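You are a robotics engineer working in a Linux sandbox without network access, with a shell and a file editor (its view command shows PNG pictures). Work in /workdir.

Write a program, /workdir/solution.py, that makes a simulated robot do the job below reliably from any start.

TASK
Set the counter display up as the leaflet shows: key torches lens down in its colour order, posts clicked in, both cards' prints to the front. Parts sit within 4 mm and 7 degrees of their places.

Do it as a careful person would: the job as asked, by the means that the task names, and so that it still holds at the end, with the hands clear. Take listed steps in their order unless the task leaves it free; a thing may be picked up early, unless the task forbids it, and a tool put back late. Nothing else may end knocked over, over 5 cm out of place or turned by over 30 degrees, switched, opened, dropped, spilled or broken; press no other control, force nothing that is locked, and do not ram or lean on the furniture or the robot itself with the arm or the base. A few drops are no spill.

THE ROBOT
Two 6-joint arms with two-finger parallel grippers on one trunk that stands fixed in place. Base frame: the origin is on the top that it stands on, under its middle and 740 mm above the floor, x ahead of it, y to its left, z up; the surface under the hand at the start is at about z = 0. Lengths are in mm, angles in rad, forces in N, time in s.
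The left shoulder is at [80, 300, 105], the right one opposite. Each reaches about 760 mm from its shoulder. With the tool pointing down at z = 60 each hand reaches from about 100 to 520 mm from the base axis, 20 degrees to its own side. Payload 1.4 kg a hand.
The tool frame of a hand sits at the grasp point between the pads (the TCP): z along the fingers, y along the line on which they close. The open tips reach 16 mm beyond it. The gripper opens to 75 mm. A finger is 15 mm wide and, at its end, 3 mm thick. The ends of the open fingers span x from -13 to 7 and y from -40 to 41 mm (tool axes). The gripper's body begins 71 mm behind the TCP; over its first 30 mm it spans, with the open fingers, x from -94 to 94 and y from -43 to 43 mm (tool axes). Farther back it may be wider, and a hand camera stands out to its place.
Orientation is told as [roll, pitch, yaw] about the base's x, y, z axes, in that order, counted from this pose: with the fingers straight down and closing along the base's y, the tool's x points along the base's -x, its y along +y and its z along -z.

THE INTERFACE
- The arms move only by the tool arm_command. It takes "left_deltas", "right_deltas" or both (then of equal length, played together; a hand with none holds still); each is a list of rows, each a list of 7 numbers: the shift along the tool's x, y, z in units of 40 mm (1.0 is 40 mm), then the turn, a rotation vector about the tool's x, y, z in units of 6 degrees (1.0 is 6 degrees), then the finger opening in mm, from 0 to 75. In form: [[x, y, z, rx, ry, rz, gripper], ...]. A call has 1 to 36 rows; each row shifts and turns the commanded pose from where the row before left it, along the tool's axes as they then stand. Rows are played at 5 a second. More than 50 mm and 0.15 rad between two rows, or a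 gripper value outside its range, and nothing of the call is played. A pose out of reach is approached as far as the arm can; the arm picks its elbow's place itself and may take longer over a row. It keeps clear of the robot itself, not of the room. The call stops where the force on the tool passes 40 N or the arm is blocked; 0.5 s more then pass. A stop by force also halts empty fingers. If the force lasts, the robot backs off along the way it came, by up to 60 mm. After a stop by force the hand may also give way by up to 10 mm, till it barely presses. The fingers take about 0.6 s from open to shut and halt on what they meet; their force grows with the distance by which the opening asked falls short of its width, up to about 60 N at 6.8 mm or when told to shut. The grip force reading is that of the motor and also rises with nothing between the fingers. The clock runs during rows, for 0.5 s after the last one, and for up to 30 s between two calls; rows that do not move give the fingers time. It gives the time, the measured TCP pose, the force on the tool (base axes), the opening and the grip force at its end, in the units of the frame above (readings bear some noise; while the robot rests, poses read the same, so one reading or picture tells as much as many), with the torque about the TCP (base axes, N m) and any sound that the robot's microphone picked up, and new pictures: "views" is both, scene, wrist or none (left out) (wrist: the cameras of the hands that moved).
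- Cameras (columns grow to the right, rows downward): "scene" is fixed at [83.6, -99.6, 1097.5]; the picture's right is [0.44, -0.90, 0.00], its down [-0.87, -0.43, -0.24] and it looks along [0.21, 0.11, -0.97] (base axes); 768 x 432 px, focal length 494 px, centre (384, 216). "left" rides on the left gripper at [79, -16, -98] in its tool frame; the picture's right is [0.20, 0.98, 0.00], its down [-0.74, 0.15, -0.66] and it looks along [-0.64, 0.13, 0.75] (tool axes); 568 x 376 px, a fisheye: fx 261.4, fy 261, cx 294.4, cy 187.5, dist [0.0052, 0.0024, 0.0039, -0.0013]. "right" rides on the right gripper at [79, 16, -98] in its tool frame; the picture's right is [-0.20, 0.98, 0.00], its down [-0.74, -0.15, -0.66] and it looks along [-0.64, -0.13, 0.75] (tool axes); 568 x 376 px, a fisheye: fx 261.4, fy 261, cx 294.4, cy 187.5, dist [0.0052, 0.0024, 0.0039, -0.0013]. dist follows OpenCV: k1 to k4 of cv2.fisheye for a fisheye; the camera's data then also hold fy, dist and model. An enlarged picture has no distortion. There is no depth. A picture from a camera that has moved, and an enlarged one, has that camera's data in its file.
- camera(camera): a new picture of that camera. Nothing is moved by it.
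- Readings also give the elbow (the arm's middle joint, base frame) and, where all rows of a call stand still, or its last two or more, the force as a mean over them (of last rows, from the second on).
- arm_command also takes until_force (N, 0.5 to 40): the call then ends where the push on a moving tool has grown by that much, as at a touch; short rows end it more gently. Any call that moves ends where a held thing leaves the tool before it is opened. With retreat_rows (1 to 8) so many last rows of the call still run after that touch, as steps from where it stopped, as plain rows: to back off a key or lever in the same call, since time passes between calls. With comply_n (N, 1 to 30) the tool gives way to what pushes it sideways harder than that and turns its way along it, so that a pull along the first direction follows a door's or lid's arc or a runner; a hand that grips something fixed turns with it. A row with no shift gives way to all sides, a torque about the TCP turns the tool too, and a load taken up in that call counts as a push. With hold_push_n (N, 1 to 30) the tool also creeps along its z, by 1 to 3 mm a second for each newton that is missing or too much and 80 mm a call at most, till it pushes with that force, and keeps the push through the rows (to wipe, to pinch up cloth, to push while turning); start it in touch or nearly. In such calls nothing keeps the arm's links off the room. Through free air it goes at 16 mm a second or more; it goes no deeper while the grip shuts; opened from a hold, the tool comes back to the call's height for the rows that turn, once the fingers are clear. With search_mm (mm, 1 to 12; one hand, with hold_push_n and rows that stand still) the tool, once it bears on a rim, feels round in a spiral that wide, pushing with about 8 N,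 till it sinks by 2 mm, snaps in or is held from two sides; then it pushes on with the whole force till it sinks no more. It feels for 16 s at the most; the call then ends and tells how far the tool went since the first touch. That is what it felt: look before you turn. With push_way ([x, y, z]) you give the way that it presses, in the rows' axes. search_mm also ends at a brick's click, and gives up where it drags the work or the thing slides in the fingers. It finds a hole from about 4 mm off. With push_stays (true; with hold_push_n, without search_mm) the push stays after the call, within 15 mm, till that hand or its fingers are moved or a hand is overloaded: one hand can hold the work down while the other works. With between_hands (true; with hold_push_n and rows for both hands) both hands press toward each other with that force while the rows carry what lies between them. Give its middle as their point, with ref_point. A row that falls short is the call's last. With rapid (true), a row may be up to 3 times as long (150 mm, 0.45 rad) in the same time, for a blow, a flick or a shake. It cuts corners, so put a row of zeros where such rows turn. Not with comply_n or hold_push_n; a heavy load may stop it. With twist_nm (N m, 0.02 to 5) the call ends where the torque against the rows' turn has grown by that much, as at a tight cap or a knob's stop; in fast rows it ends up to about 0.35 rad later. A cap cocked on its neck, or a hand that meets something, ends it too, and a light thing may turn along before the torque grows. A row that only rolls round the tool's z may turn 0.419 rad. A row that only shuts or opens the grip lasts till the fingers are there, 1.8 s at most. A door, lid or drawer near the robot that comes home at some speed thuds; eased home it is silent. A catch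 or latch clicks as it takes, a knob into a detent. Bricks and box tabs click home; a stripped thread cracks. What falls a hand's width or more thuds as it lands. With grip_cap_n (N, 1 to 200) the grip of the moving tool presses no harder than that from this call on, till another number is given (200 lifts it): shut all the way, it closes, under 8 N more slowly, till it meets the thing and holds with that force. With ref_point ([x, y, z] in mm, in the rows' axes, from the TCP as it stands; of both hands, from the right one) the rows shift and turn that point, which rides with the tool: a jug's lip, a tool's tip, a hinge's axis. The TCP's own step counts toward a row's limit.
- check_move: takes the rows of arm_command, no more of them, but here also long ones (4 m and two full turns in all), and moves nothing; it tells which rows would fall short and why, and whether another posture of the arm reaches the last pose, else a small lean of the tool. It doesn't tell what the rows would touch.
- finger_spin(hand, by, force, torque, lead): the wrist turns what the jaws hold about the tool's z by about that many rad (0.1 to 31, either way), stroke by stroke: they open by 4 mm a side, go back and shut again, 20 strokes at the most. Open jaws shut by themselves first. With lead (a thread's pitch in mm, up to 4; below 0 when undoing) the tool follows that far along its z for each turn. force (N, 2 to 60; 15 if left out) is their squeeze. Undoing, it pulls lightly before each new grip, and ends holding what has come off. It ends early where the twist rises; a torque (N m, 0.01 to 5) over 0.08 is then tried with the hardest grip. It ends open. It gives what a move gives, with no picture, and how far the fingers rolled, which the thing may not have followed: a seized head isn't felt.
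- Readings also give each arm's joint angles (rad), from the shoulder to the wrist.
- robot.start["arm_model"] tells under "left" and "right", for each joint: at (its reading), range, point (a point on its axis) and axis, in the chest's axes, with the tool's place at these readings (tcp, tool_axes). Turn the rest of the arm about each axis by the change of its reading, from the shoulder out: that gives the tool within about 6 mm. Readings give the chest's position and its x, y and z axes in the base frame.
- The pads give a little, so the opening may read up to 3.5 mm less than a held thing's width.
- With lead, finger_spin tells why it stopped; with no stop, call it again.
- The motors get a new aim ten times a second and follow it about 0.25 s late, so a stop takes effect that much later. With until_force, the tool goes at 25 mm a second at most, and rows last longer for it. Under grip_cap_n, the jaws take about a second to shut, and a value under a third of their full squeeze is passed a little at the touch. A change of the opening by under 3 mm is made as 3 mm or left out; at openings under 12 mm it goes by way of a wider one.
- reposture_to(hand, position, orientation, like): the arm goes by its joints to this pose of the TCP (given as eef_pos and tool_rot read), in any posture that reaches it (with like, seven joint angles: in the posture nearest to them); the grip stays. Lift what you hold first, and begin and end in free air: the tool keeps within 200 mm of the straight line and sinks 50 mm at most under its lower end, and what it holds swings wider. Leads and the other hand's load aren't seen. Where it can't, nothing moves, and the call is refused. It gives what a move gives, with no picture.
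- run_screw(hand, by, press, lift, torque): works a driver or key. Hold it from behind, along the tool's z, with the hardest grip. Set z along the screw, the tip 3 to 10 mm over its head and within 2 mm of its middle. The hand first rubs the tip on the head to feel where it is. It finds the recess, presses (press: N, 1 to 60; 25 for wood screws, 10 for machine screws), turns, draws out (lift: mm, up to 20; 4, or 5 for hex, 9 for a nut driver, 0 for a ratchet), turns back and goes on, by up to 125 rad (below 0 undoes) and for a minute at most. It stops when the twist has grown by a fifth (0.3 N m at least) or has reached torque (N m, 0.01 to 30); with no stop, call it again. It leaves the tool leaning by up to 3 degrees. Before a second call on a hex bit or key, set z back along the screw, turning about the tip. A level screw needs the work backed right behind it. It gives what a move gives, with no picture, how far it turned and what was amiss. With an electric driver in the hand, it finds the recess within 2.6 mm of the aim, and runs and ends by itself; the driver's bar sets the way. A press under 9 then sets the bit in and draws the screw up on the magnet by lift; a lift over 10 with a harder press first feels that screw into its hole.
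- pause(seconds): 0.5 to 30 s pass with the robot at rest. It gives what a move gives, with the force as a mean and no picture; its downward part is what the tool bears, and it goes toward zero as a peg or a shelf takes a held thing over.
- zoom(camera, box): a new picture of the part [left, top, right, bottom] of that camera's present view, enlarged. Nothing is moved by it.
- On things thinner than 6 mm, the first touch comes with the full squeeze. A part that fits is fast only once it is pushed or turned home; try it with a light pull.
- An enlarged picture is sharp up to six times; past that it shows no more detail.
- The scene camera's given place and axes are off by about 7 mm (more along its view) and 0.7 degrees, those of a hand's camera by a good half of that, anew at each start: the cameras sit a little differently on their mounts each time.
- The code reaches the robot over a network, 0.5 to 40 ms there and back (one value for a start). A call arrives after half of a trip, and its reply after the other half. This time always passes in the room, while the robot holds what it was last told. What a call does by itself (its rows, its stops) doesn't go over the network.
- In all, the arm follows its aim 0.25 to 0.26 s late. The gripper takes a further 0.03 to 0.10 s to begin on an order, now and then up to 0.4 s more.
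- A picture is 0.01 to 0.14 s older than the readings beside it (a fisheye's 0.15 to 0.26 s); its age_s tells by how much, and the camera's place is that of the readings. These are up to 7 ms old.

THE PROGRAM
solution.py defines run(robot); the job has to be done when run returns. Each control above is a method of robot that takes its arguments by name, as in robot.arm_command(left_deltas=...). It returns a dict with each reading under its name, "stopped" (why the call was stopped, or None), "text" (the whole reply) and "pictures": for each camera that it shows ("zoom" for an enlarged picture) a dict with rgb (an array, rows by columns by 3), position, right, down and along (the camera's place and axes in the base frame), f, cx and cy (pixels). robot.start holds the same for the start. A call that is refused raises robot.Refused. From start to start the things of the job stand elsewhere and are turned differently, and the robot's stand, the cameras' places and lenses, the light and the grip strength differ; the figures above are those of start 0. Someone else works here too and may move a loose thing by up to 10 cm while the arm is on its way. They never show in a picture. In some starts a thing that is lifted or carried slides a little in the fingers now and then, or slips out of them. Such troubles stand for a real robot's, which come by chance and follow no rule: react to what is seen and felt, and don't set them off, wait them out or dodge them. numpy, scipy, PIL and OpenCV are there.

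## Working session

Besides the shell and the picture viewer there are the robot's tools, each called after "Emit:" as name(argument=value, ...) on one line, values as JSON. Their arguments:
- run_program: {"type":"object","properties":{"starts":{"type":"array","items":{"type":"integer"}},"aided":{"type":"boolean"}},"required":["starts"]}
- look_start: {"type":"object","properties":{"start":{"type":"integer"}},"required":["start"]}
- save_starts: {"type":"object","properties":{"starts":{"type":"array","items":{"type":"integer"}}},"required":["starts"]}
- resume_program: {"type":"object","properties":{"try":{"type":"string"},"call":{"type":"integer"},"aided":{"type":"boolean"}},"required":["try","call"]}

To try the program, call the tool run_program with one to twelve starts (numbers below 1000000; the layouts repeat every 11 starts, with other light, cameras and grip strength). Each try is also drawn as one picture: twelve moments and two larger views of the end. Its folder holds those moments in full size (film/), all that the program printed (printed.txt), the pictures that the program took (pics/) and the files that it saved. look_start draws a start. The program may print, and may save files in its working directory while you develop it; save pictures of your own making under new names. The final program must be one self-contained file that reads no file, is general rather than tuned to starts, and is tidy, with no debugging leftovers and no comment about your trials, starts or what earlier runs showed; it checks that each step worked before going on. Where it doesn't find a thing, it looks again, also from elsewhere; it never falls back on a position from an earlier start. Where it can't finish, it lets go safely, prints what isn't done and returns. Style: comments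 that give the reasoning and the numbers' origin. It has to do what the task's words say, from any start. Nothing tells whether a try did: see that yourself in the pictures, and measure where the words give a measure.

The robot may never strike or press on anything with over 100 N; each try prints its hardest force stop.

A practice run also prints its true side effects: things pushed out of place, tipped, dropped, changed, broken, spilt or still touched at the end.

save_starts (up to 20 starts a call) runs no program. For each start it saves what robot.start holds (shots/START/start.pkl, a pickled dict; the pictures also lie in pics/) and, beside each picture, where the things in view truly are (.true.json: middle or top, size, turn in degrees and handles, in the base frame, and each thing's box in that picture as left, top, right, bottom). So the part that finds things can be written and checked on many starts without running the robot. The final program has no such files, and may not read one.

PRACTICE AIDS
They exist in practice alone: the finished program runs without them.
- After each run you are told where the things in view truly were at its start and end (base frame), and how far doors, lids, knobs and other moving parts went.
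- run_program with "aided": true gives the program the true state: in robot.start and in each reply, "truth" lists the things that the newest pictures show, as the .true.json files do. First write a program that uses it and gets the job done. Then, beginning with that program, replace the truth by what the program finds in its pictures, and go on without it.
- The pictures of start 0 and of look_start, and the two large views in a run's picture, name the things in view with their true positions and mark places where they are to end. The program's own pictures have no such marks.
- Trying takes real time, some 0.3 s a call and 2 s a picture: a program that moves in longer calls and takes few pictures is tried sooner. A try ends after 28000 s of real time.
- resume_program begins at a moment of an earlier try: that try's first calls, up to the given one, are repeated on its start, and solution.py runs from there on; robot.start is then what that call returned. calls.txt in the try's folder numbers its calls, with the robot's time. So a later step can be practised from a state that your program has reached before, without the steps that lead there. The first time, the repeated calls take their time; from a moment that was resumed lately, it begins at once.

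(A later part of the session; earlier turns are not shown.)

Emit:
run_program(starts=[194,195,196,197,198,199,200,201,202,203,204,205])

```text
start 194: the program ran to its end; ended at 913 s after 575 calls; force stops 12, the hardest at 44 N; side effects: none; picture: runs/051_start194/film.png
truly, at the start (base frame, mm): display base middle [270.0, -238.0, 15.0], turned -92.0 degrees; low step middle [29.0, -484.0, 12.0], turned -54.0 degrees; key torch middle [421.0, -8.0, 11.0], turned 89.0 degrees; key torch middle [123.0, -103.0, 11.0], turned 96.0 degrees; key torch middle [422.0, 186.0, 11.0], turned 89.0 degrees; key torch middle [127.0, 22.0, 11.0], turned 112.0 degrees; tall step middle [275.0, -489.0, 24.0], turned -68.0 degrees; key torch middle [240.0, 1.0, 11.0], turned 89.0 degrees; key torch middle [328.0, 139.0, 11.0], turned 46.0 degrees; key torch middle [165.0, 196.0, 11.0], turned 96.0 degrees; key torch middle [327.0, -55.0, 11.0], turned 54.0 degrees; post cap middle [437.0, 74.0, 8.0], turned 68.0 degrees; post cap middle [451.0, -163.0, 8.0], turned 35.0 degrees; header card middle [480.0, -438.0, 36.0], turned -116.0 degrees; price card middle [434.0, -415.0, 23.0], turned -116.0 degrees; display post middle [477.0, -326.0, 84.0], turned -116.0 degrees
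truly, at the end (base frame, mm): display base middle [127.0, -592.0, 15.0], turned -92.0 degrees; low step middle [154.0, -624.0, 33.0], turned -92.0 degrees; key torch middle [421.0, -8.0, 11.0], turned 89.0 degrees; key torch middle [123.0, -103.0, 11.0], turned 96.0 degrees; key torch middle [422.0, 186.0, 11.0], turned 89.0 degrees; tall step middle [271.0, -514.0, 24.0], turned -79.0 degrees; key torch middle [240.0, 1.0, 11.0], turned 89.0 degrees; key torch middle [328.0, 139.0, 11.0], turned 46.0 degrees; key torch middle [165.0, 196.0, 11.0], turned 96.0 degrees; key torch middle [327.0, -55.0, 11.0], turned 54.0 degrees; post cap middle [437.0, 74.0, 8.0], turned 68.0 degrees; post cap middle [451.0, -163.0, 8.0], turned 35.0 degrees; header card middle [480.0, -438.0, 36.0], turned -116.0 degrees; price card middle [434.0, -415.0, 23.0], turned -116.0 degrees; display post middle [478.0, -326.0, 84.0], turned -116.0 degrees; display post middle [390.0, -505.0, 84.0], turned -116.0 degrees
Stopped: the tall step could not be brought to its place.
Not in place: low step, tall step, green torch, purple torch, red torch, yellow torch, red torch, yellow torch, green torch, purple torch, post, post, header card, cap, cap, price card
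real 1666 s; misses 9.1/9

start 195: the program ran to its end; ended at 1351 s after 895 calls; force stops 0; side effects: none; picture: runs/051_start195/film.png
truly, at the start (base frame, mm): display base middle [288.0, -79.0, 15.0], turned 169.0 degrees; low step middle [171.0, -371.0, 12.0], turned -87.0 degrees; key torch middle [361.0, 180.0, 11.0], turned 81.0 degrees; key torch middle [122.0, 70.0, 11.0], turned 46.0 degrees; key torch middle [324.0, 327.0, 11.0], turned 65.0 degrees; key torch middle [163.0, 242.0, 11.0], turned 75.0 degrees; tall step middle [244.0, -401.0, 24.0], turned 88.0 degrees; key torch middle [443.0, 155.0, 11.0], turned 82.0 degrees; key torch middle [226.0, 346.0, 11.0], turned 59.0 degrees; key torch middle [318.0, 58.0, 11.0], turned 95.0 degrees; post cap middle [384.0, 255.0, 8.0], turned 169.0 degrees; post cap middle [426.0, 62.0, 8.0], turned 149.0 degrees; header card middle [421.0, -399.0, 36.0], turned -114.0 degrees; price card middle [373.0, -378.0, 23.0], turned -114.0 degrees; display post middle [414.0, -287.0, 84.0], turned -114.0 degrees; display post middle [333.0, -469.0, 84.0], turned -114.0 degrees
truly, at the end (base frame, mm): display base middle [342.0, -140.0, 15.0], turned -132.0 degrees; low step middle [320.0, -121.0, 22.0], turned 48.0 degrees; key torch middle [341.0, -171.0, 74.0], turned -133.0 degrees; key torch middle [336.0, -103.0, 50.0], turned -133.0 degrees; key torch middle [304.0, -138.0, 50.0], turned -133.0 degrees; key torch middle [272.0, -173.0, 50.0], turned -133.0 degrees; tall step middle [358.0, -154.0, 34.0], turned -132.0 degrees; key torch middle [406.0, -100.0, 74.0], turned -133.0 degrees; key torch middle [374.0, -135.0, 74.0], turned -133.0 degrees; key torch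 middle [369.0, -67.0, 50.0], turned -133.0 degrees; key torch middle [310.0, -206.0, 74.0], turned -133.0 degrees; post cap middle [319.0, -254.0, 165.0], turned -132.0 degrees; post cap middle [453.0, -105.0, 165.0], turned 48.0 degrees; header card middle [386.0, -179.0, 125.0], turned -132.0 degrees; price card middle [296.0, -97.0, 27.0], turned -132.0 degrees; display post middle [453.0, -105.0, 88.0], turned -132.0 degrees
The display is set up.
real 2279 s; misses 0.5/0 0.6/0 0.6/1 0.7/2 0.7/1 0.7/2 1.0/1 0.9/0 0.7/2 0.9/2 0.1/0 0.1/0 0.4/0 0.3/0 0.3/0 0.5/0

start 196: the program ran to its end; ended at 1248 s after 870 calls; force stops 0; side effects: none; picture: runs/051_start196/film.png
truly, at the start (base frame, mm): display base middle [385.0, 217.0, 15.0], turned -85.0 degrees; low step middle [140.0, 146.0, 12.0], turned -152.0 degrees; key torch middle [380.0, 482.0, 11.0], turned 66.0 degrees; key torch middle [240.0, 392.0, 11.0], turned 104.0 degrees; key torch middle [409.0, 624.0, 11.0], turned 107.0 degrees; key torch middle [277.0, 543.0, 11.0], turned 80.0 degrees; tall step middle [239.0, -143.0, 24.0], turned -40.0 degrees; key torch middle [238.0, 472.0, 11.0], turned 96.0 degrees; key torch middle [380.0, 548.0, 11.0], turned 79.0 degrees; key torch middle [309.0, 652.0, 11.0], turned 91.0 degrees; key torch middle [363.0, 409.0, 11.0], turned 86.0 degrees; post cap middle [209.0, 313.0, 8.0], turned 92.0 degrees; post cap middle [220.0, 607.0, 8.0], turned 128.0 degrees; header card middle [521.0, -47.0, 36.0], turned -70.0 degrees; price card middle [472.0, -65.0, 23.0], turned -70.0 degrees; display post middle [437.0, 29.0, 84.0], turned -70.0 degrees
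truly, at the end (base frame, mm): display base middle [241.0, -58.0, 15.0], turned -88.0 degrees; low step middle [212.0, -59.0, 22.0], turned 92.0 degrees; key torch middle [263.0, -81.0, 74.0], turned -89.0 degrees; key torch middle [264.0, -129.0, 74.0], turned -88.0 degrees; key torch middle [214.0, -83.0, 50.0], turned -88.0 degrees; key torch middle [261.0, -33.0, 74.0], turned -88.0 degrees; tall step middle [262.0, -57.0, 34.0], turned 92.0 degrees; key torch middle [260.0, 15.0, 74.0], turned -89.0 degrees; key torch middle [215.0, -132.0, 50.0], turned -88.0 degrees; key torch middle [210.0, 13.0, 50.0], turned -89.0 degrees; key torch middle [211.0, -35.0, 50.0], turned -89.0 degrees; post cap middle [296.0, 43.0, 165.0], turned -88.0 degrees; post cap middle [304.0, -156.0, 165.0], turned 92.0 degrees; header card middle [299.0, -56.0, 125.0], turned -88.0 degrees; price card middle [178.0, -60.0, 27.0], turned -89.0 degrees; display post middle [297.0, 44.0, 88.0], turned -88.0 degrees
The display is set up.
real 2187 s; misses 0.4/0 0.7/0 0.7/1 0.6/0 0.6/1 0.4/1 0.6/1 0.7/2 0.7/1 1.4/2 0.0/0 0.0/0 0.5/0 0.5/0 0.3/0 0.5/1

start 197: the program ran to its end; ended at 1291 s after 920 calls; force stops 0; side effects: none; picture: runs/051_start197/film.png
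truly, at the start (base frame, mm): display base middle [340.0, -273.0, 15.0], turned 27.0 degrees; low step middle [80.0, -477.0, 12.0], turned 159.0 degrees; key torch middle [389.0, -13.0, 11.0], turned 79.0 degrees; key torch middle [265.0, -100.0, 11.0], turned 69.0 degrees; key torch middle [413.0, 156.0, 11.0], turned 100.0 degrees; key torch middle [287.0, 39.0, 11.0], turned 77.0 degrees; tall step middle [355.0, -537.0, 24.0], turned -116.0 degrees; key torch middle [269.0, -25.0, 11.0], turned 73.0 degrees; key torch middle [447.0, 64.0, 11.0], turned 77.0 degrees; key torch middle [280.0, 107.0, 11.0], turned 77.0 degrees; key torch middle [401.0, -106.0, 11.0], turned 89.0 degrees; post cap middle [151.0, 85.0, 8.0], turned 50.0 degrees; post cap middle [153.0, -76.0, 8.0], turned 133.0 degrees; header card middle [610.0, -525.0, 36.0], turned -109.0 degrees; price card middle [561.0, -508.0, 23.0], turned -109.0 degrees; display post middle [593.0, -414.0, 84.0], turned -109.0 degrees
truly, at the end (base frame, mm): display base middle [404.0, -310.0, 15.0], turned -21.0 degrees; low step middle [395.0, -337.0, 22.0], turned -21.0 degrees; key torch middle [435.0, -299.0, 74.0], turned -22.0 degrees; key torch middle [373.0, -329.0, 50.0], turned -22.0 degrees; key torch middle [416.0, -346.0, 50.0], turned -22.0 degrees; key torch middle [391.0, -282.0, 74.0], turned -22.0 degrees; tall step middle [413.0, -291.0, 34.0], turned 159.0 degrees; key torch middle [346.0, -265.0, 74.0], turned -22.0 degrees; key torch middle [462.0, -363.0, 50.0], turned -22.0 degrees; key torch middle [328.0, -312.0, 50.0], turned -22.0 degrees; key torch middle [480.0, -317.0, 74.0], turned -22.0 degrees; post cap middle [519.0, -291.0, 165.0], turned -21.0 degrees; post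 cap middle [332.0, -219.0, 165.0], turned -21.0 degrees; header card middle [426.0, -255.0, 125.0], turned -21.0 degrees; price card middle [382.0, -369.0, 27.0], turned -21.0 degrees; display post middle [332.0, -220.0, 88.0], turned -21.0 degrees
The display is set up.
real 2026 s; misses 0.7/0 0.7/0 0.5/1 0.8/1 0.9/1 0.9/1 0.7/1 0.8/1 0.5/1 0.5/1 0.1/0 0.0/0 0.5/0 0.5/0 0.1/0 0.6/0

start 198: the program ran to its end; ended at 1164 s after 844 calls; force stops 0; side effects: none; picture: runs/051_start198/film.png
truly, at the start (base frame, mm): display base middle [355.0, -84.0, 15.0], turned 93.0 degrees; low step middle [602.0, -240.0, 12.0], turned 94.0 degrees; key torch middle [373.0, 182.0, 11.0], turned 66.0 degrees; key torch middle [186.0, 28.0, 11.0], turned 61.0 degrees; key torch middle [480.0, 201.0, 11.0], turned 98.0 degrees; key torch middle [259.0, 244.0, 11.0], turned 87.0 degrees; tall step middle [206.0, -347.0, 24.0], turned -81.0 degrees; key torch middle [262.0, 103.0, 11.0], turned 89.0 degrees; key torch middle [394.0, 289.0, 11.0], turned 69.0 degrees; key torch middle [233.0, 332.0, 11.0], turned 88.0 degrees; key torch middle [408.0, 95.0, 11.0], turned 95.0 degrees; post cap middle [479.0, -34.0, 8.0], turned -23.0 degrees; post cap middle [181.0, 134.0, 8.0], turned -72.0 degrees; header card middle [466.0, -356.0, 36.0], turned -82.0 degrees; price card middle [415.0, -363.0, 23.0], turned -82.0 degrees; display post middle [401.0, -264.0, 84.0], turned -82.0 degrees
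truly, at the end (base frame, mm): display base middle [296.0, -105.0, 15.0], turned 20.0 degrees; low step middle [307.0, -131.0, 22.0], turned -160.0 degrees; key torch middle [312.0, -77.0, 74.0], turned 20.0 degrees; key torch middle [284.0, -140.0, 50.0], turned 20.0 degrees; key torch middle [330.0, -123.0, 50.0], turned 20.0 degrees; key torch middle [267.0, -94.0, 74.0], turned 19.0 degrees; tall step middle [289.0, -85.0, 34.0], turned 21.0 degrees; key torch middle [223.0, -110.0, 74.0], turned 19.0 degrees; key torch middle [375.0, -106.0, 50.0], turned 20.0 degrees; key torch middle [239.0, -157.0, 50.0], turned 20.0 degrees; key torch middle [357.0, -60.0, 74.0], turned 19.0 degrees; post cap middle [369.0, -14.0, 165.0], turned 20.0 degrees; post cap middle [182.0, -84.0, 165.0], turned -159.0 degrees; header card middle [275.0, -49.0, 125.0], turned 21.0 degrees; price card middle [318.0, -164.0, 27.0], turned 21.0 degrees; display post middle [182.0, -84.0, 88.0], turned 20.0 degrees
The display is set up.
real 2089 s; misses 0.5/0 0.9/0 0.6/1 0.8/2 0.3/1 0.8/2 0.6/2 0.5/2 0.6/2 0.4/2 0.0/0 0.3/0 0.3/0 0.3/0 0.3/0 0.4/0

start 199: the program ran to its end; ended at 1301 s after 903 calls; force stops 0; side effects: none; picture: runs/051_start199/film.png
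truly, at the start (base frame, mm): display base middle [362.0, -108.0, 15.0], turned 4.0 degrees; low step middle [107.0, -107.0, 12.0], turned -86.0 degrees; key torch middle [478.0, 150.0, 11.0], turned 90.0 degrees; key torch middle [186.0, 78.0, 11.0], turned 93.0 degrees; key torch middle [406.0, 331.0, 11.0], turned 71.0 degrees; key torch middle [195.0, 231.0, 11.0], turned 60.0 degrees; tall step middle [220.0, -460.0, 24.0], turned -103.0 degrees; key torch middle [290.0, 183.0, 11.0], turned 69.0 degrees; key torch middle [414.0, 254.0, 11.0], turned 75.0 degrees; key torch middle [299.0, 342.0, 11.0], turned 35.0 degrees; key torch middle [485.0, 37.0, 11.0], turned 107.0 degrees; post cap middle [480.0, 284.0, 8.0], turned 47.0 degrees; post cap middle [311.0, 57.0, 8.0], turned -121.0 degrees; header card middle [586.0, -257.0, 36.0], turned -92.0 degrees; price card middle [534.0, -256.0, 23.0], turned -92.0 degrees; display post middle [537.0, -156.0, 84.0], turned -92.0 degrees
truly, at the end (base frame, mm): display base middle [331.0, -159.0, 15.0], turned -1.0 degrees; low step middle [331.0, -188.0, 22.0], turned -1.0 degrees; key torch middle [356.0, -139.0, 74.0], turned -1.0 degrees; key torch middle [307.0, -188.0, 50.0], turned -2.0 degrees; key torch middle [355.0, -188.0, 50.0], turned -2.0 degrees; key torch middle [308.0, -138.0, 74.0], turned -6.0 degrees; tall step middle [332.0, -138.0, 34.0], turned -1.0 degrees; key torch middle [260.0, -137.0, 74.0], turned -1.0 degrees; key torch middle [403.0, -190.0, 50.0], turned -5.0 degrees; key torch middle [260.0, -187.0, 50.0], turned -2.0 degrees; key torch middle [404.0, -139.0, 74.0], turned -2.0 degrees; post cap middle [432.0, -101.0, 165.0], turned -1.0 degrees; post cap middle [232.0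, -98.0, 165.0], turned 179.0 degrees; header card middle [332.0, -100.0, 125.0], turned -1.0 degrees; price card middle [330.0, -222.0, 27.0], turned -1.0 degrees; display post middle [232.0, -98.0, 88.0], turned -1.0 degrees
The display is set up.
real 2199 s; misses 0.6/0 0.2/0 0.7/1 0.4/3 0.8/2 0.6/1 0.8/1 0.5/1 0.5/1 0.5/0 0.0/0 0.1/0 0.3/0 0.3/0 0.3/0 0.4/0

start 200: the program ran to its end; ended at 1386 s after 968 calls; force stops 0; side effects: none; picture: runs/051_start200/film.png
truly, at the start (base frame, mm): display base middle [269.0, -273.0, 15.0], turned -12.0 degrees; low step middle [99.0, -493.0, 12.0], turned -46.0 degrees; key torch middle [418.0, -14.0, 11.0], turned 77.0 degrees; key torch middle [280.0, -130.0, 11.0], turned 101.0 degrees; key torch middle [384.0, 110.0, 11.0], turned 71.0 degrees; key torch middle [254.0, 39.0, 11.0], turned 77.0 degrees; tall step middle [432.0, -525.0, 24.0], turned -66.0 degrees; key torch middle [157.0, -66.0, 11.0], turned 98.0 degrees; key torch middle [407.0, 47.0, 11.0], turned 81.0 degrees; key torch middle [206.0, 118.0, 11.0], turned 95.0 degrees; key torch middle [385.0, -117.0, 11.0], turned 108.0 degrees; post cap middle [301.0, 196.0, 8.0], turned 16.0 degrees; post cap middle [452.0, 111.0, 8.0], turned 66.0 degrees; header card middle [581.0, -475.0, 36.0], turned -93.0 degrees; price card middle [529.0, -472.0, 23.0], turned -93.0 degrees; display post middle [534.0, -372.0, 84.0], turned -93.0 degrees
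truly, at the end (base frame, mm): display base middle [332.0, -292.0, 15.0], turned -3.0 degrees; low step middle [331.0, -321.0, 22.0], turned 177.0 degrees; key torch middle [358.0, -272.0, 74.0], turned -4.0 degrees; key torch middle [307.0, -320.0, 50.0], turned -4.0 degrees; key torch middle [355.0, -322.0, 50.0], turned -4.0 degrees; key torch middle [310.0, -269.0, 74.0], turned -7.0 degrees; tall step middle [334.0, -271.0, 34.0], turned -3.0 degrees; key torch middle [262.0, -267.0, 74.0], turned -4.0 degrees; key torch middle [403.0, -325.0, 50.0], turned -9.0 degrees; key torch middle [260.0, -317.0, 50.0], turned -4.0 degrees; key torch middle [406.0, -275.0, 74.0], turned -5.0 degrees; post cap middle [435.0, -239.0, 165.0], turned -3.0 degrees; post cap middle [236.0, -228.0, 165.0], turned -3.0 degrees; header card middle [335.0, -233.0, 125.0], turned -3.0 degrees; price card middle [328.0, -355.0, 27.0], turned -3.0 degrees; display post middle [235.0, -227.0, 88.0], turned -4.0 degrees
The display is set up.
real 2214 s; misses 0.6/0 0.6/0 0.6/1 0.6/1 0.7/2 0.7/1 0.8/1 0.4/2 0.6/2 0.9/2 0.1/0 0.0/0 0.4/0 0.4/0 0.4/0 1.0/0

start 201: the program ran to its end; ended at 1092 s after 807 calls; force stops 0; side effects: none; picture: runs/051_start201/film.png
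truly, at the start (base frame, mm): display base middle [278.0, -273.0, 15.0], turned -54.0 degrees; low step middle [569.0, -508.0, 12.0], turned 91.0 degrees; key torch middle [384.0, -24.0, 11.0], turned 74.0 degrees; key torch middle [284.0, -87.0, 11.0], turned 84.0 degrees; key torch middle [469.0, 136.0, 11.0], turned 32.0 degrees; key torch middle [164.0, 26.0, 11.0], turned 69.0 degrees; tall step middle [171.0, -471.0, 24.0], turned -178.0 degrees; key torch middle [283.0, 18.0, 11.0], turned 61.0 degrees; key torch middle [469.0, -29.0, 11.0], turned 89.0 degrees; key torch middle [335.0, 132.0, 11.0], turned 47.0 degrees; key torch middle [406.0, -95.0, 11.0], turned 84.0 degrees; post cap middle [100.0, -105.0, 8.0], turned 120.0 degrees; post cap middle [483.0, -137.0, 8.0], turned -82.0 degrees; header card middle [463.0, -568.0, 36.0], turned -94.0 degrees; price card middle [411.0, -564.0, 23.0], turned -94.0 degrees; display post middle [418.0, -465.0, 84.0], turned -94.0 degrees
truly, at the end (base frame, mm): display base middle [333.0, -270.0, 15.0], turned -17.0 degrees; low step middle [325.0, -297.0, 22.0], turned 163.0 degrees; key torch middle [362.0, -258.0, 74.0], turned -17.0 degrees; key torch middle [302.0, -291.0, 50.0], turned -18.0 degrees; key torch middle [348.0, -305.0, 50.0], turned -18.0 degrees; key torch middle [394.0, -319.0, 50.0], turned -18.0 degrees; tall step middle [339.0, -250.0, 34.0], turned 163.0 degrees; key torch middle [317.0, -244.0, 74.0], turned -17.0 degrees; key torch middle [256.0, -277.0, 50.0], turned -18.0 degrees; key torch middle [408.0, -272.0, 74.0], turned -18.0 degrees; post cap middle [255.0, -185.0, 165.0], turned 163.0 degrees; post cap middle [445.0, -243.0, 165.0], turned 164.0 degrees; header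 card middle [350.0, -214.0, 125.0], turned -17.0 degrees; price card middle [315.0, -330.0, 27.0], turned -17.0 degrees; display post middle [254.0, -184.0, 88.0], turned -17.0 degrees; display post middle [446.0, -243.0, 88.0], turned -17.0 degrees
The display is set up.
real 1740 s; misses 0.7/0 1.7/1 0.7/1 0.4/1 0.5/2 0.4/1 0.8/1 0.5/2 0.6/2 0.5/2 0.2/0 0.2/0 0.4/0 0.9/0 0.3/1 0.7/0

start 202: the program ran to its end; ended at 1362 s after 894 calls; force stops 0; side effects: none; picture: runs/051_start202/film.png
truly, at the start (base frame, mm): display base middle [182.0, 107.0, 15.0], turned 83.0 degrees; low step middle [261.0, -107.0, 12.0], turned -20.0 degrees; key torch middle [406.0, 386.0, 11.0], turned 75.0 degrees; key torch middle [382.0, 200.0, 11.0], turned 82.0 degrees; key torch middle [401.0, 516.0, 11.0], turned 63.0 degrees; key torch middle [194.0, 345.0, 11.0], turned 71.0 degrees; tall step middle [398.0, 60.0, 24.0], turned -158.0 degrees; key torch middle [287.0, 396.0, 11.0], turned 92.0 degrees; key torch middle [385.0, 448.0, 11.0], turned 81.0 degrees; key torch middle [206.0, 487.0, 11.0], turned 75.0 degrees; key torch middle [403.0, 316.0, 11.0], turned 59.0 degrees; post cap middle [572.0, 38.0, 8.0], turned 120.0 degrees; post cap middle [233.0, 570.0, 8.0], turned 64.0 degrees; header card middle [489.0, -168.0, 36.0], turned -90.0 degrees; price card middle [437.0, -169.0, 23.0], turned -90.0 degrees; display post middle [437.0, -69.0, 84.0], turned -90.0 degrees
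truly, at the end (base frame, mm): display base middle [259.0, -163.0, 15.0], turned 0.0 degrees; low step middle [259.0, -191.0, 22.0], turned 180.0 degrees; key torch middle [284.0, -142.0, 74.0], turned -1.0 degrees; key torch middle [331.0, -142.0, 74.0], turned -1.0 degrees; key torch middle [283.0, -191.0, 50.0], turned -1.0 degrees; key torch middle [234.0, -142.0, 74.0], turned -1.0 degrees; tall step middle [259.0, -142.0, 34.0], turned -180.0 degrees; key torch middle [187.0, -141.0, 74.0], turned -1.0 degrees; key torch middle [331.0, -191.0, 50.0], turned -1.0 degrees; key torch middle [187.0, -191.0, 50.0], turned 0.0 degrees; key torch middle [235.0, -191.0, 50.0], turned -1.0 degrees; post cap middle [160.0, -103.0, 165.0], turned -1.0 degrees; post cap middle [359.0, -104.0, 165.0], turned 0.0 degrees; header card middle [259.0, -104.0, 125.0], turned 0.0 degrees; display post middle [159.0, -104.0, 88.0], turned -1.0 degrees; display post middle [359.0, -104.0, 88.0], turned -1.0 degrees
The display is set up.
real 2403 s; misses 0.9/0 0.8/1 0.8/1 0.4/0 0.8/2 0.3/1 0.5/1 0.7/1 0.5/2 0.4/1 0.0/0 0.0/0 0.6/0 0.5/0 0.4/0 0.4/0

start 203: the program ran to its end; ended at 1131 s after 836 calls; force stops 0; side effects: none; picture: runs/051_start203/film.png
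truly, at the start (base frame, mm): display base middle [261.0, -278.0, 15.0], turned -126.0 degrees; low step middle [145.0, -503.0, 12.0], turned -33.0 degrees; key torch middle [413.0, -17.0, 11.0], turned 75.0 degrees; key torch middle [303.0, -100.0, 11.0], turned 79.0 degrees; key torch middle [411.0, 154.0, 11.0], turned 48.0 degrees; key torch middle [285.0, 48.0, 11.0], turned 81.0 degrees; tall step middle [347.0, -541.0, 24.0], turned -97.0 degrees; key torch middle [291.0, -27.0, 11.0], turned 76.0 degrees; key torch middle [372.0, 81.0, 11.0], turned 79.0 degrees; key torch middle [187.0, 67.0, 11.0], turned 61.0 degrees; key torch middle [399.0, -101.0, 11.0], turned 74.0 degrees; post cap middle [440.0, -253.0, 8.0], turned -86.0 degrees; post cap middle [122.0, -89.0, 8.0], turned 95.0 degrees; header card middle [534.0, -541.0, 36.0], turned -61.0 degrees; price card middle [488.0, -566.0, 23.0], turned -61.0 degrees; display post middle [440.0, -478.0, 84.0], turned -61.0 degrees
truly, at the end (base frame, mm): display base middle [322.0, -261.0, 15.0], turned -20.0 degrees; low step middle [312.0, -287.0, 22.0], turned 160.0 degrees; key torch middle [351.0, -249.0, 74.0], turned -21.0 degrees; key torch middle [290.0, -279.0, 50.0], turned -21.0 degrees; key torch middle [335.0, -295.0, 50.0], turned -21.0 degrees; key torch middle [306.0, -232.0, 74.0], turned -22.0 degrees; tall step middle [329.0, -241.0, 34.0], turned -20.0 degrees; key torch middle [261.0, -216.0, 74.0], turned -20.0 degrees; key torch middle [379.0, -312.0, 50.0], turned -20.0 degrees; key torch middle [245.0, -262.0, 50.0], turned -21.0 degrees; key torch middle [396.0, -266.0, 74.0], turned -20.0 degrees; post cap middle [437.0, -240.0, 165.0], turned -20.0 degrees; post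 cap middle [249.0, -171.0, 165.0], turned 159.0 degrees; header card middle [343.0, -205.0, 125.0], turned -20.0 degrees; price card middle [301.0, -320.0, 27.0], turned -20.0 degrees; display post middle [249.0, -171.0, 88.0], turned -21.0 degrees
The display is set up.
real 1711 s; misses 0.6/0 0.9/0 0.5/1 0.4/1 0.5/1 0.3/1 1.0/1 0.8/2 0.5/1 0.4/1 0.1/0 0.1/0 0.7/0 0.6/0 0.4/0 0.6/0

start 204: the program ran to its end; ended at 1309 s after 880 calls; force stops 0; side effects: none; picture: runs/051_start204/film.png
truly, at the start (base frame, mm): display base middle [358.0, -270.0, 15.0], turned 164.0 degrees; low step middle [138.0, -498.0, 12.0], turned 130.0 degrees; key torch middle [369.0, -13.0, 11.0], turned 83.0 degrees; key torch middle [281.0, -110.0, 11.0], turned 71.0 degrees; key torch middle [408.0, 148.0, 11.0], turned 96.0 degrees; key torch middle [225.0, 41.0, 11.0], turned 81.0 degrees; tall step middle [349.0, -521.0, 24.0], turned 68.0 degrees; key torch middle [264.0, -33.0, 11.0], turned 84.0 degrees; key torch middle [468.0, 13.0, 11.0], turned 98.0 degrees; key torch middle [337.0, 68.0, 11.0], turned 74.0 degrees; key torch middle [385.0, -118.0, 11.0], turned 102.0 degrees; post cap middle [129.0, -225.0, 8.0], turned 156.0 degrees; post cap middle [383.0, 246.0, 8.0], turned 77.0 degrees; header card middle [539.0, -538.0, 36.0], turned -103.0 degrees; price card middle [489.0, -526.0, 23.0], turned -103.0 degrees; display post middle [512.0, -429.0, 84.0], turned -103.0 degrees
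truly, at the end (base frame, mm): display base middle [356.0, -285.0, 15.0], turned -166.0 degrees; low step middle [349.0, -257.0, 22.0], turned -165.0 degrees; key torch middle [338.0, -311.0, 74.0], turned -167.0 degrees; key torch middle [291.0, -324.0, 74.0], turned -167.0 degrees; key torch middle [325.0, -262.0, 50.0], turned -167.0 degrees; key torch middle [279.0, -275.0, 50.0], turned -167.0 degrees; tall step middle [361.0, -305.0, 34.0], turned -165.0 degrees; key torch middle [431.0, -287.0, 74.0], turned -167.0 degrees; key torch middle [384.0, -299.0, 74.0], turned -167.0 degrees; key torch middle [418.0, -238.0, 50.0], turned -167.0 degrees; key torch middle [372.0, -251.0, 50.0], turned -166.0 degrees; post cap middle [468.0, -316.0, 165.0], turned -165.0 degrees; post cap middle [274.0, -367.0, 165.0], turned -166.0 degrees; header card middle [371.0, -342.0, 125.0], turned -166.0 degrees; price card middle [341.0, -224.0, 27.0], turned -166.0 degrees; display post middle [467.0, -317.0, 88.0], turned -165.0 degrees
The display is set up.
real 2115 s; misses 0.4/1 0.6/1 0.7/1 0.7/1 0.7/1 0.5/1 0.4/2 0.6/1 0.7/2 0.6/1 0.1/0 0.0/0 0.8/1 0.7/1 0.4/0 0.7/0

start 205: the program ran to its end; ended at 1532 s after 974 calls; force stops 0; side effects: none; picture: runs/051_start205/film.png
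truly, at the start (base frame, mm): display base middle [270.0, -238.0, 15.0], turned -92.0 degrees; low step middle [29.0, -484.0, 12.0], turned -54.0 degrees; key torch middle [421.0, -8.0, 11.0], turned 89.0 degrees; key torch middle [123.0, -103.0, 11.0], turned 96.0 degrees; key torch middle [422.0, 186.0, 11.0], turned 89.0 degrees; key torch middle [127.0, 22.0, 11.0], turned 112.0 degrees; tall step middle [275.0, -489.0, 24.0], turned -68.0 degrees; key torch middle [240.0, 1.0, 11.0], turned 89.0 degrees; key torch middle [328.0, 139.0, 11.0], turned 46.0 degrees; key torch middle [165.0, 196.0, 11.0], turned 96.0 degrees; key torch middle [327.0, -55.0, 11.0], turned 54.0 degrees; post cap middle [437.0, 74.0, 8.0], turned 68.0 degrees; post cap middle [451.0, -163.0, 8.0], turned 35.0 degrees; header card middle [480.0, -438.0, 36.0], turned -116.0 degrees; price card middle [434.0, -415.0, 23.0], turned -116.0 degrees; display post middle [478.0, -326.0, 84.0], turned -116.0 degrees
truly, at the end (base frame, mm): display base middle [307.0, -260.0, 15.0], turned -31.0 degrees; low step middle [293.0, -285.0, 22.0], turned -31.0 degrees; key torch middle [338.0, -253.0, 74.0], turned -32.0 degrees; key torch middle [273.0, -274.0, 50.0], turned -31.0 degrees; key torch middle [314.0, -298.0, 50.0], turned -34.0 degrees; key torch middle [297.0, -230.0, 74.0], turned -31.0 degrees; tall step middle [318.0, -241.0, 34.0], turned -31.0 degrees; key torch middle [256.0, -205.0, 74.0], turned -31.0 degrees; key torch middle [355.0, -323.0, 50.0], turned -33.0 degrees; key torch middle [231.0, -249.0, 50.0], turned -32.0 degrees; key torch middle [380.0, -279.0, 74.0], turned -32.0 degrees; post cap middle [423.0, -260.0, 165.0], turned -31.0 degrees; post cap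 middle [251.0, -159.0, 165.0], turned 150.0 degrees; header card middle [338.0, -209.0, 125.0], turned -30.0 degrees; price card middle [276.0, -314.0, 27.0], turned -31.0 degrees; display post middle [251.0, -158.0, 88.0], turned -31.0 degrees
The display is set up.
real 2562 s; misses 0.2/0 0.5/0 0.6/1 0.4/2 0.3/0 0.7/1 0.8/1 0.5/2 0.6/0 0.7/1 0.1/0 0.0/0 0.7/0 0.5/0 0.3/0 0.6/0
```

```bash
cd /workdir && cat runs/051_start194/printed.txt | cut -c1-200 | head -60; grep -v "fit \|zoom\|view " runs/051_start194/log.txt | cut -c1-190 | head -150; cat tmp/sim_a.txt | cut -c1-300
```

```text
Stopped: the tall step could not be brought to its place.
Not in place: low step, tall step, green torch, purple torch, red torch, yellow torch, red torch, yellow torch, green torch, purple torch, post, post, header card, cap, cap, price card
real 1666 s; misses 9.1/9
[0 c0 0s] > survey
[0 c1 1s]     glide left (396 296 210 | -180 20 180) miss [ 0.9 -0.2 -1.3] 0.4 F [-1.9, 0.7, -3.3] open 75.0
[1 c3 3s] > park left
[1 c5 5s]     glide right (398 -304 210 | -180 20 180) miss [ 2.   1.1 -1.2] 0.4 F [3.9, -0.3, 3.5] open 75.0
[2 c7 8s] > park right
[4 c11 44s]   rec scene rack [ 455. -412.   13.] True match 0.72 colour 0.74 (438 -408 0 | -0 -0 -115)
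[5 c12 47s]   rec scene leaflet [ 519. -127.   37.] True match 0.82 colour 0.50 (501 -26 -0 | 0 0 -89)
[6 c13 50s]   rec scene cap [ 447. -154.    8.] True match 0.92 colour 0.86 (453 -155 -0 | -0 0 35)
[7 c14 54s]   rec scene base [ 263. -231.   15.] True match 0.87 colour 0.98 (273 -231 -0 | -0 -0 -92)
[8 c15 58s]   rec scene purple torch [125.  28.  11.] True match 0.97 colour 0.91 (103 11 13 | 101 -75 113)
[9 c16 62s]   rec scene yellow torch [122. -99.  11.] True match 0.97 colour 0.82 (96 -107 13 | 101 -75 97)
[10 c17 66s]   rec scene cap [429.  83.   8.] True match 0.88 colour 0.62 (438 82 -0 | -0 0 69)
[11 c18 69s]   rec scene green torch [236.   8.  11.] True match 0.98 colour 0.85 (211 1 13 | 101 -75 90)
[12 c19 72s]   rec scene yellow torch [324. -48.  11.] True match 0.94 colour 0.78 (301 -36 13 | 101 -75 55)
[13 c20 76s]   rec scene red torch [418.   1.  11.] True match 0.96 colour 0.82 (392 -7 13 | 101 -75 90)
[17 c26 96s]   rec scene purple torch [329. 144.  11.] True match 0.96 colour 0.84 (302 162 13 | 101 -75 46)
[19 c28 108s]   rec scene red torch [165. 201.  11.] True match 0.98 colour 0.83 (136 191 13 | 101 -75 97)
[23 c33 131s]   rec right tall step [ 294. -501.   12.] True match 0.95 colour 0.94 (279 -485 -0 | -0 0 113)
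[25 c37 143s]   rec scene low step [  33. -485.   12.] True match 0.89 colour 0.83 (32 -478 0 | 0 0 126)
[31 c44 159s]   rec left green torch [422. 190.  11.] True match 0.98 colour 0.63 (390 185 13 | 101 -75 89)
[43 c60 184s] > look_over
[55 c78 214s] > look_over
[55 c78 214s] > look_over
[55 c78 214s] > read_leaflet
[60 c85 225s] ['green', 'purple', 'red', 'yellow', 'red', 'yellow', 'green', 'purple']
[60 c85 225s] leaflet True (497 -29 0 | -0 -0 -90) 
[60 c85 225s] rack True (433 -413 0 | -0 -0 -116) 
[60 c85 225s] base True (269 -235 -0 | -0 -0 -92) 
[60 c85 225s] tall step True (274 -487 -0 | -0 0 112) 
[60 c85 225s] low step True (28 -481 -0 | 0 0 126) 
[60 c85 225s] red torch True (389 -11 13 | 101 -75 90) 
[60 c85 225s] yellow torch True (92 -110 13 | 101 -75 96) 
[60 c85 225s] green torch True (208 -2 13 | 101 -75 89) 
[60 c85 225s] purple torch True (100 8 13 | 101 -75 112) 
[60 c85 225s] red torch True (133 189 13 | 101 -75 96) 
[60 c85 225s] yellow torch True (297 -39 13 | 101 -75 54) 
[60 c85 225s] green torch True (388 183 13 | 101 -75 89) 
[60 c85 225s] purple torch True (300 159 13 | 101 -75 46) 
[60 c85 225s] cap True (449 -160 0 | -0 -0 35) 
[60 c85 225s] cap True (434 77 -0 | -0 0 68) 
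[60 c85 225s] post True (477 -323 6 | 0 -0 -116) 
[60 c85 225s] post True (390 -503 6 | -0 -0 -116) 
[60 c85 225s] header card True (480 -435 6 | 1 -0 -116) 
[60 c85 225s] price card True (433 -412 6 | 0 -0 -116) 
[60 c85 225s] STATE 85
[60 c85 225s] > place_base
[60 c85 225s] > put_all_down
[60 c85 228s] > move base right
[60 c85 228s] > park left
[60 c86 230s] > grip right base
[61 c89 234s]     glide right (265 -238 52 | -180 8 88) miss [ 0.2  1.7 -0.3] 0.3 F [0.3, -0.4, 0.6] open 26.4
[61 c90 235s]     glide right (265 -238 52 | -180 8 88) miss [-1.5  0.2 -0.1] 0.5 F [-1.0, 0.4, -1.5] open 26.4
[62 c92 236s]     glide right (265 -233 28 | -180 8 88) miss [0.7 0.1 0.9] 0.3 F [1.0, -2.0, 2.9] open 26.4
[62 c95 242s]     glide right (304 -280 28 | -180 8 155) miss [-7.3  4.2 -1.5] 2.7 F [2.2, 1.4, 0.2] open 8.2
[62 c96 243s]     glide right (304 -280 28 | -180 8 155) miss [-4.6  1.  -1.5] 1.3 F [-2.5, 1.3, -1.2] open 8.4
[62 c97 244s]     glide right (304 -280 26 | -180 8 155) miss [-4.9  1.7  1. ] 1.4 F [4.7, 0.1, 0.2] open 8.2
[62 c97 244s] > let_go right
[62 c98 245s]     glide right (299 -278 27 | 180 7 155) miss [-0.3  0.6  0.1] 0.3 F [-1.0, 1.2, -0.5] open 8.2
[62 c100 247s]     glide right (310 -282 75 | 179 6 155) miss [-1.2 -0.7 -2. ] 0.5 F [0.4, -0.1, -1.0] open 17.3
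[63 c101 248s] > put_all_down
[63 c101 252s] STATE 101
[63 c101 252s] > complete
[63 c101 253s] PLAN low step right take cost 0.8 at (29 -481 -0 | 0 0 126) (-22 3 28 | 180 12 60)
[63 c101 253s] > take right low step
[63 c101 253s] > grip right low step
[64 c104 260s]     glide right (43 -500 52 | -180 12 -174) miss [-0.1  0.8  1.1] 0.3 F [1.3, 0.3, 1.2] open 43.3
[65 c106 263s]     glide right (40 -501 28 | -180 12 -174) miss [-0.9 -0.3 -0.3] 0.2 F [0.7, 1.6, -0.4] open 43.3
[65 c107 263s]     glide right (40 -501 28 | -180 12 -174) miss [ 0.1  1.1 -0.5] 0.3 F [0.4, -1.4, 0.1] open 43.3
[65 c108 264s]     glide right (40 -501 28 | -180 12 -174) miss [ 0.2  0.5 -0.4] 0.2 F [0.4, 1.6, -0.4] open 43.3
[65 c110 266s]     glide right (41 -500 57 | 180 12 -174) miss [ 0.   1.  -1.5] 0.3 F [0.7, 1.9, -2.9] open 33.1
[66 c111 268s] STATE 111
[66 c111 268s] PLAN low step right set in cost 0.0 at (29 -480 29 | -0 0 126) 
[66 c111 268s] > set_in right
[68 c115 278s]     glide right (308 -312 52 | 180 12 -146) miss [0.8 0.8 2.2] 0.3 F [0.2, -0.2, 0.1] open 33.1
[68 c115 278s] > second_eye right
[68 c116 282s] > lower right
[68 c117 283s]     glide right (308 -312 48 | 180 12 -146) miss [-0.8 -0.1  0.5] 0.2 F [3.1, 1.4, 0.8] open 33.1
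[70 c120 290s]     glide right (308 -312 45 | 180 12 -146) miss [-0.8 -0.3 -0.1] 0.1 F [0.0, 0.1, -0.2] open 33.1
[70 c121 290s]     glide right (308 -312 45 | 180 12 -146) miss [-1.2  0.8 -0.2] 0.1 F [-1.3, -0.3, 0.2] open 33.1
[70 c122 291s]     glide right (308 -312 45 | 180 12 -146) miss [-1.1  0.9 -0.3] 0.3 F [-0.8, -1.3, -3.0] open 33.1
[70 c123 292s]     glide right (308 -312 45 | 180 12 -146) miss [-1.   0.2 -0.7] 0.2 F [-0.7, 1.3, -1.0] open 33.1
[70 c124 292s]     glide right (308 -312 45 | 180 12 -146) miss [-0.2 -0.5 -1. ] 0.2 F [-1.9, 1.4, -1.8] open 33.1
[72 c127 297s]     glide right (307 -312 44 | 180 12 -146) miss [-0.5 -0.8 -0. ] 0.2 F [-4.0, 0.3, -1.7] open 33.1
[72 c128 298s]     glide right (307 -312 44 | 180 12 -146) miss [-0.2  0.5  0.2] 0.2 F [-0.6, -0.6, -0.3] open 33.1
[72 c129 299s]     glide right (307 -312 36 | 180 12 -146) miss [ 0.3 -0.1  1.9] 0.1 F [1.0, 0.8, 0.0] open 33.1
[72 c129 299s] < lower True
[72 c129 299s] > let_go right
[72 c130 299s]     glide right (308 -312 37 | 180 12 -146) miss [0.  0.2 0.4] 0.1 F [-1.5, 0.4, -0.7] open 33.1
[72 c132 301s]     glide right (314 -308 88 | 180 12 -146) miss [0.7 1.1 0.3] 0.4 F [3.2, -0.7, 1.2] open 42.1
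[74 c134 306s] STATE 134
[74 c134 306s] DONE low step miss 0.3 0.1 
[74 c134 307s] PLAN tall step right take cost 0.0 at (276 -486 -0 | 0 0 112) (3 0 30 | 180 12 0)
[74 c134 307s] > take right tall step
[74 c134 307s] > grip right tall step
[75 c137 312s]     glide right (275 -486 54 | -180 12 112) miss [0.3 0.  1.1] 0.5 F [0.9, -1.7, 1.1] open 52.1
[76 c139 314s]     glide right (274 -483 30 | -180 12 112) miss [-0.9 -0.3  1.3] 0.4 F [2.2, -2.2, 0.3] open 52.1
[76 c140 315s]     glide right (274 -483 30 | -180 12 112) miss [-0.4 -0.6  0.3] 0.1 F [0.2, -0.7, -0.1] open 52.1
[76 c142 317s]     glide right (273 -482 60 | -180 12 112) miss [-0.2  1.3 -2.7] 0.6 F [0.5, -0.5, -1.5] open 39.7
[77 c143 318s] STATE 143
[77 c143 318s] PLAN tall step right set in cost 0.0 at (274 -484 27 | 0 -0 112) 
[77 c143 318s] > set_in right
[77 c145 326s]   >> arm_command stopped in row 14 (right hand): the held thing left the tool; the commanded pose is now the measured one ['stopped in row 14 (right hand): the held thing left
[77 c145 326s] < set_in TROUBLE the right arm stopped short: stopped in row 14 (right hand): the held thing left the tool; the commanded pose is now the measured one
[77 c145 326s] SAY the right arm stopped short: stopped in row 14 (right hand): the held thing left the tool; the commanded pose is now the measured one; trying again
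[77 c145 327s] PLAN tall step right set in cost 0.4 at (321 -289 60 | -2 -0 145) 
[77 c145 327s] > set_in right
[79 c148 339s]   UNSEEN tall step
[79 c149 342s]     glide right (307 -254 54 | 180 12 154) miss [ 2.8  1.6 24.4] 2.9 F [-1.2, 0.2, 20.2] open 33.5
[79 c150 343s]     glide right (307 -254 54 | 180 12 154) miss [ 4.9  2.4 19.5] 2.6 F [-3.1, 1.1, 27.1] open 34.2
[79 c151 343s]     glide right (307 -254 54 | 180 12 154) miss [ 3.8  1.3 17. ] 2.0 F [-4.4, 1.8, 33.1] open 34.3
[79 c152 344s]     glide right (307 -254 54 | 180 12 154) miss [ 3.9  1.5 17. ] 2.4 F [-1.7, 2.9, 35.6] open 34.4
[79 c153 345s]     glide right (307 -254 54 | 180 12 154) miss [ 4.   1.1 16.9] 2.3 F [-1.4, 1.7, 36.6] open 34.4
[79 c153 345s] > second_eye right
[79 c154 350s] > lower right
[79 c155 352s]   >> arm_command stopped in row 1 (right hand): the force on the tool passed its limit at 41 N (the readings are from after the stop); the commanded pose is now the measured o
[79 c155 352s] < lower TROUBLE the right arm stopped short: stopped in row 1 (right hand): the force on the tool passed its limit at 41 N (the readings are from after the stop); the commande
[79 c156 354s]   >> arm_command stopped in row 10 (right hand): the force on the tool passed its limit at 42 N (the readings are from after the stop); the commanded pose is now the measured 
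[79 c156 354s] < set_in TROUBLE the right arm stopped short: stopped in row 10 (right hand): the force on the tool passed its limit at 42 N (the readings are from after the stop); the comman
[79 c156 354s] SAY the right arm stopped short: stopped in row 10 (right hand): the force on the tool passed its limit at 42 N (the readings are from after the stop); the commanded pose is n
[79 c156 355s] PLAN tall step right set in cost 7.4 at (304 -255 49 | -1 1 155) 
[79 c156 355s] > set_in right
[81 c159 366s]   UNSEEN tall step
[81 c160 368s]     glide right (307 -254 54 | 180 12 154) miss [ 1.8  2.1 22.3] 1.8 F [-1.6, 2.9, 22.2] open 34.3
[81 c161 369s]     glide right (307 -254 54 | 180 12 154) miss [-0.4  1.5 17.9] 1.6 F [-3.2, 3.0, 29.4] open 34.3
[81 c162 370s]     glide right (307 -254 54 | 180 12 154) miss [-0.2  1.5 17.3] 1.6 F [-4.5, 2.1, 36.2] open 34.3
[81 c163 371s]   >> arm_command stopped in row 1 (right hand): the force on the tool passed its limit at 44 N (the readings are from after the stop); the commanded pose is now the measured o
[81 c163 371s] < set_in TROUBLE the right arm stopped short: stopped in row 1 (right hand): the force on the tool passed its limit at 44 N (the readings are from after the stop); the command
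[81 c163 371s] SAY the right arm stopped short: stopped in row 1 (right hand): the force on the tool passed its limit at 44 N (the readings are from after the stop); the commanded pose is no
[81 c163 371s] PLAN tall step right set in cost 7.6 at (304 -253 49 | -1 0 155) 
[81 c163 371s] > set_in right
[83 c166 385s]   UNSEEN tall step
[83 c167 387s]     glide right (307 -254 54 | 180 12 154) miss [ 2.5  2.7 22.1] 1.6 F [-1.9, 2.0, 23.1] open 34.3
[83 c168 388s]     glide right (307 -254 54 | 180 12 154) miss [ 0.7  2.3 17.9] 1.1 F [-4.2, 2.5, 28.9] open 34.3
[83 c169 389s]     glide right (307 -254 54 | 180 12 154) miss [ 0.6  2.3 16.9] 1.4 F [-4.8, 4.1, 35.1] open 34.4
[83 c170 390s]   >> arm_command stopped in row 1 (right hand): the force on the tool passed its limit at 42 N (the readings are from after the stop); the commanded pose is now the measured o
[83 c170 390s] < set_in TROUBLE the right arm stopped short: stopped in row 1 (right hand): the force on the tool passed its limit at 42 N (the readings are from after the stop); the command
[83 c170 390s] SAY the right arm stopped short: stopped in row 1 (right hand): the force on the tool passed its limit at 42 N (the readings are from after the stop); the commanded pose is no
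[83 c170 390s] PLAN tall step right set in cost 7.9 at (306 -252 48 | -1 0 154) 
[83 c170 390s] > set_in right
[85 c173 402s]   UNSEEN tall step
[85 c174 404s]     glide right (307 -254 54 | 180 12 154) miss [ 1.6  2.6 22.4] 1.5 F [-0.7, 2.9, 21.9] open 34.3
[85 c175 405s]     glide right (307 -254 54 | 180 12 154) miss [-0.5  2.3 18.4] 1.7 F [-4.6, 3.1, 27.3] open 34.3
[85 c176 405s]     glide right (307 -254 54 | 180 12 154) miss [-0.7  2.2 17. ] 1.5 F [-5.5, 3.6, 35.6] open 34.3
[85 c177 406s]   >> arm_command stopped in row 1 (right hand): the force on the tool passed its limit at 42 N (the readings are from after the stop); the commanded pose is now the measured o
[85 c177 406s] < set_in TROUBLE the right arm stopped short: stopped in row 1 (right hand): the force on the tool passed its limit at 42 N (the readings are from after the stop); the command
[85 c177 406s] SAY the right arm stopped short: stopped in row 1 (right hand): the force on the tool passed its limit at 42 N (the readings are from after the stop); the commanded pose is no
[85 c177 406s] > put_all_down
[85 c177 426s] > lay_down right
[86 c180 443s]   UNSEEN tall step
[86 c181 445s]     glide right (286 -141 36 | 180 12 157) miss [ 6.7 -1.5 24.4] 2.3 F [-2.4, -3.5, 23.3] open 33.0
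63 ok 239s leaf(624,45,-89) base(237,-109,174) rack(474,-318,-72) low (97,-444,-174) tall(248,-351,-9) cap(403,-58,104) cap(125,175,-130) -> base (208,-43,48) steps 41 worst 12 [46, 22] 
64 ok 192s leaf(602,162,-84) base(282,-107,125) rack(504,-319,-65) low (238,-465,111) tall(406,-403,-66) cap(424,-111,-132) cap(160,203,13) -> base (217,-96,32) steps 40 worst 16 [46, 38] 
65 ok 150s leaf(594,-89,-85) base(340,-246,41) rack(495,-515,-68) low (310,-538,21) tall(29,-461,4) cap(312,66,-0) cap(168,-310,-140) -> base (369,-251,-3) steps 40 worst 10 [46, 18] 
66 ok 388s leaf(608,-83,-96) base(320,-248,60) rack(540,-557,-91) low (30,-482,-12) tall(260,-490,162) cap(295,62,156) cap(262,-44,129) -> base (356,-331,-31) steps 40 worst 6 [34, 26] 
67 ok 244s leaf(613,-125,-93) base(314,-291,19) rack(500,-538,-68) low (124,-562,117) tall(217,-485,113) cap(208,173,-96) cap(431,230,42) -> base (343,-256,-12) steps 42 worst 11 [46, 18] 
68 ok 590s leaf(581,181,-91) base(225,65,-151) rack(432,-248,-110) low (230,-155,107) tall(316,-279,61) cap(299,583,-144) cap(317,520,13) -> base (232,-34,-103) steps 40 worst 19 [30, 46] 
69 ok 390s leaf(564,121,-83) base(331,-61,-74) rack(484,-356,-86) low (313,-278,163) tall(223,-464,67) cap(416,332,47) cap(110,-107,94) -> base (313,-88,11) steps 41 worst 12 [42, 34] 
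70 ok 182s leaf(573,-116,-90) base(228,-288,111) rack(425,-479,-84) low (286,-551,-75) tall(169,-549,83) cap(317,-10,-42) cap(365,-216,-60) -> base (341,-235,0) steps 40 worst 10 [46, 22] 
71 ok 95s leaf(587,15,-86) base(266,-101,11) rack(455,-307,-63) low (367,-452,106) tall(59,-455,165) cap(307,378,79) cap(436,-123,2) -> base (240,-125,9) steps 40 worst 8 [38, 42] 
72 ok 77s leaf(630,46,-85) base(297,-107,-10) rack(488,-325,-86) low (342,-439,64) tall(264,-430,-117) cap(235,308,25) cap(464,-14,-146) -> base (247,-62,28) steps 40 worst 9 [42, 30] 
73 ok 97s leaf(564,-154,-97) base(263,-252,-158) rack(459,-525,-95) low (147,-482,-106) tall(223,-549,-93) cap(231,33,-89) cap(188,-112,171) -> base (305,-262,-144) steps 40 worst 6 [42, 30] 
```

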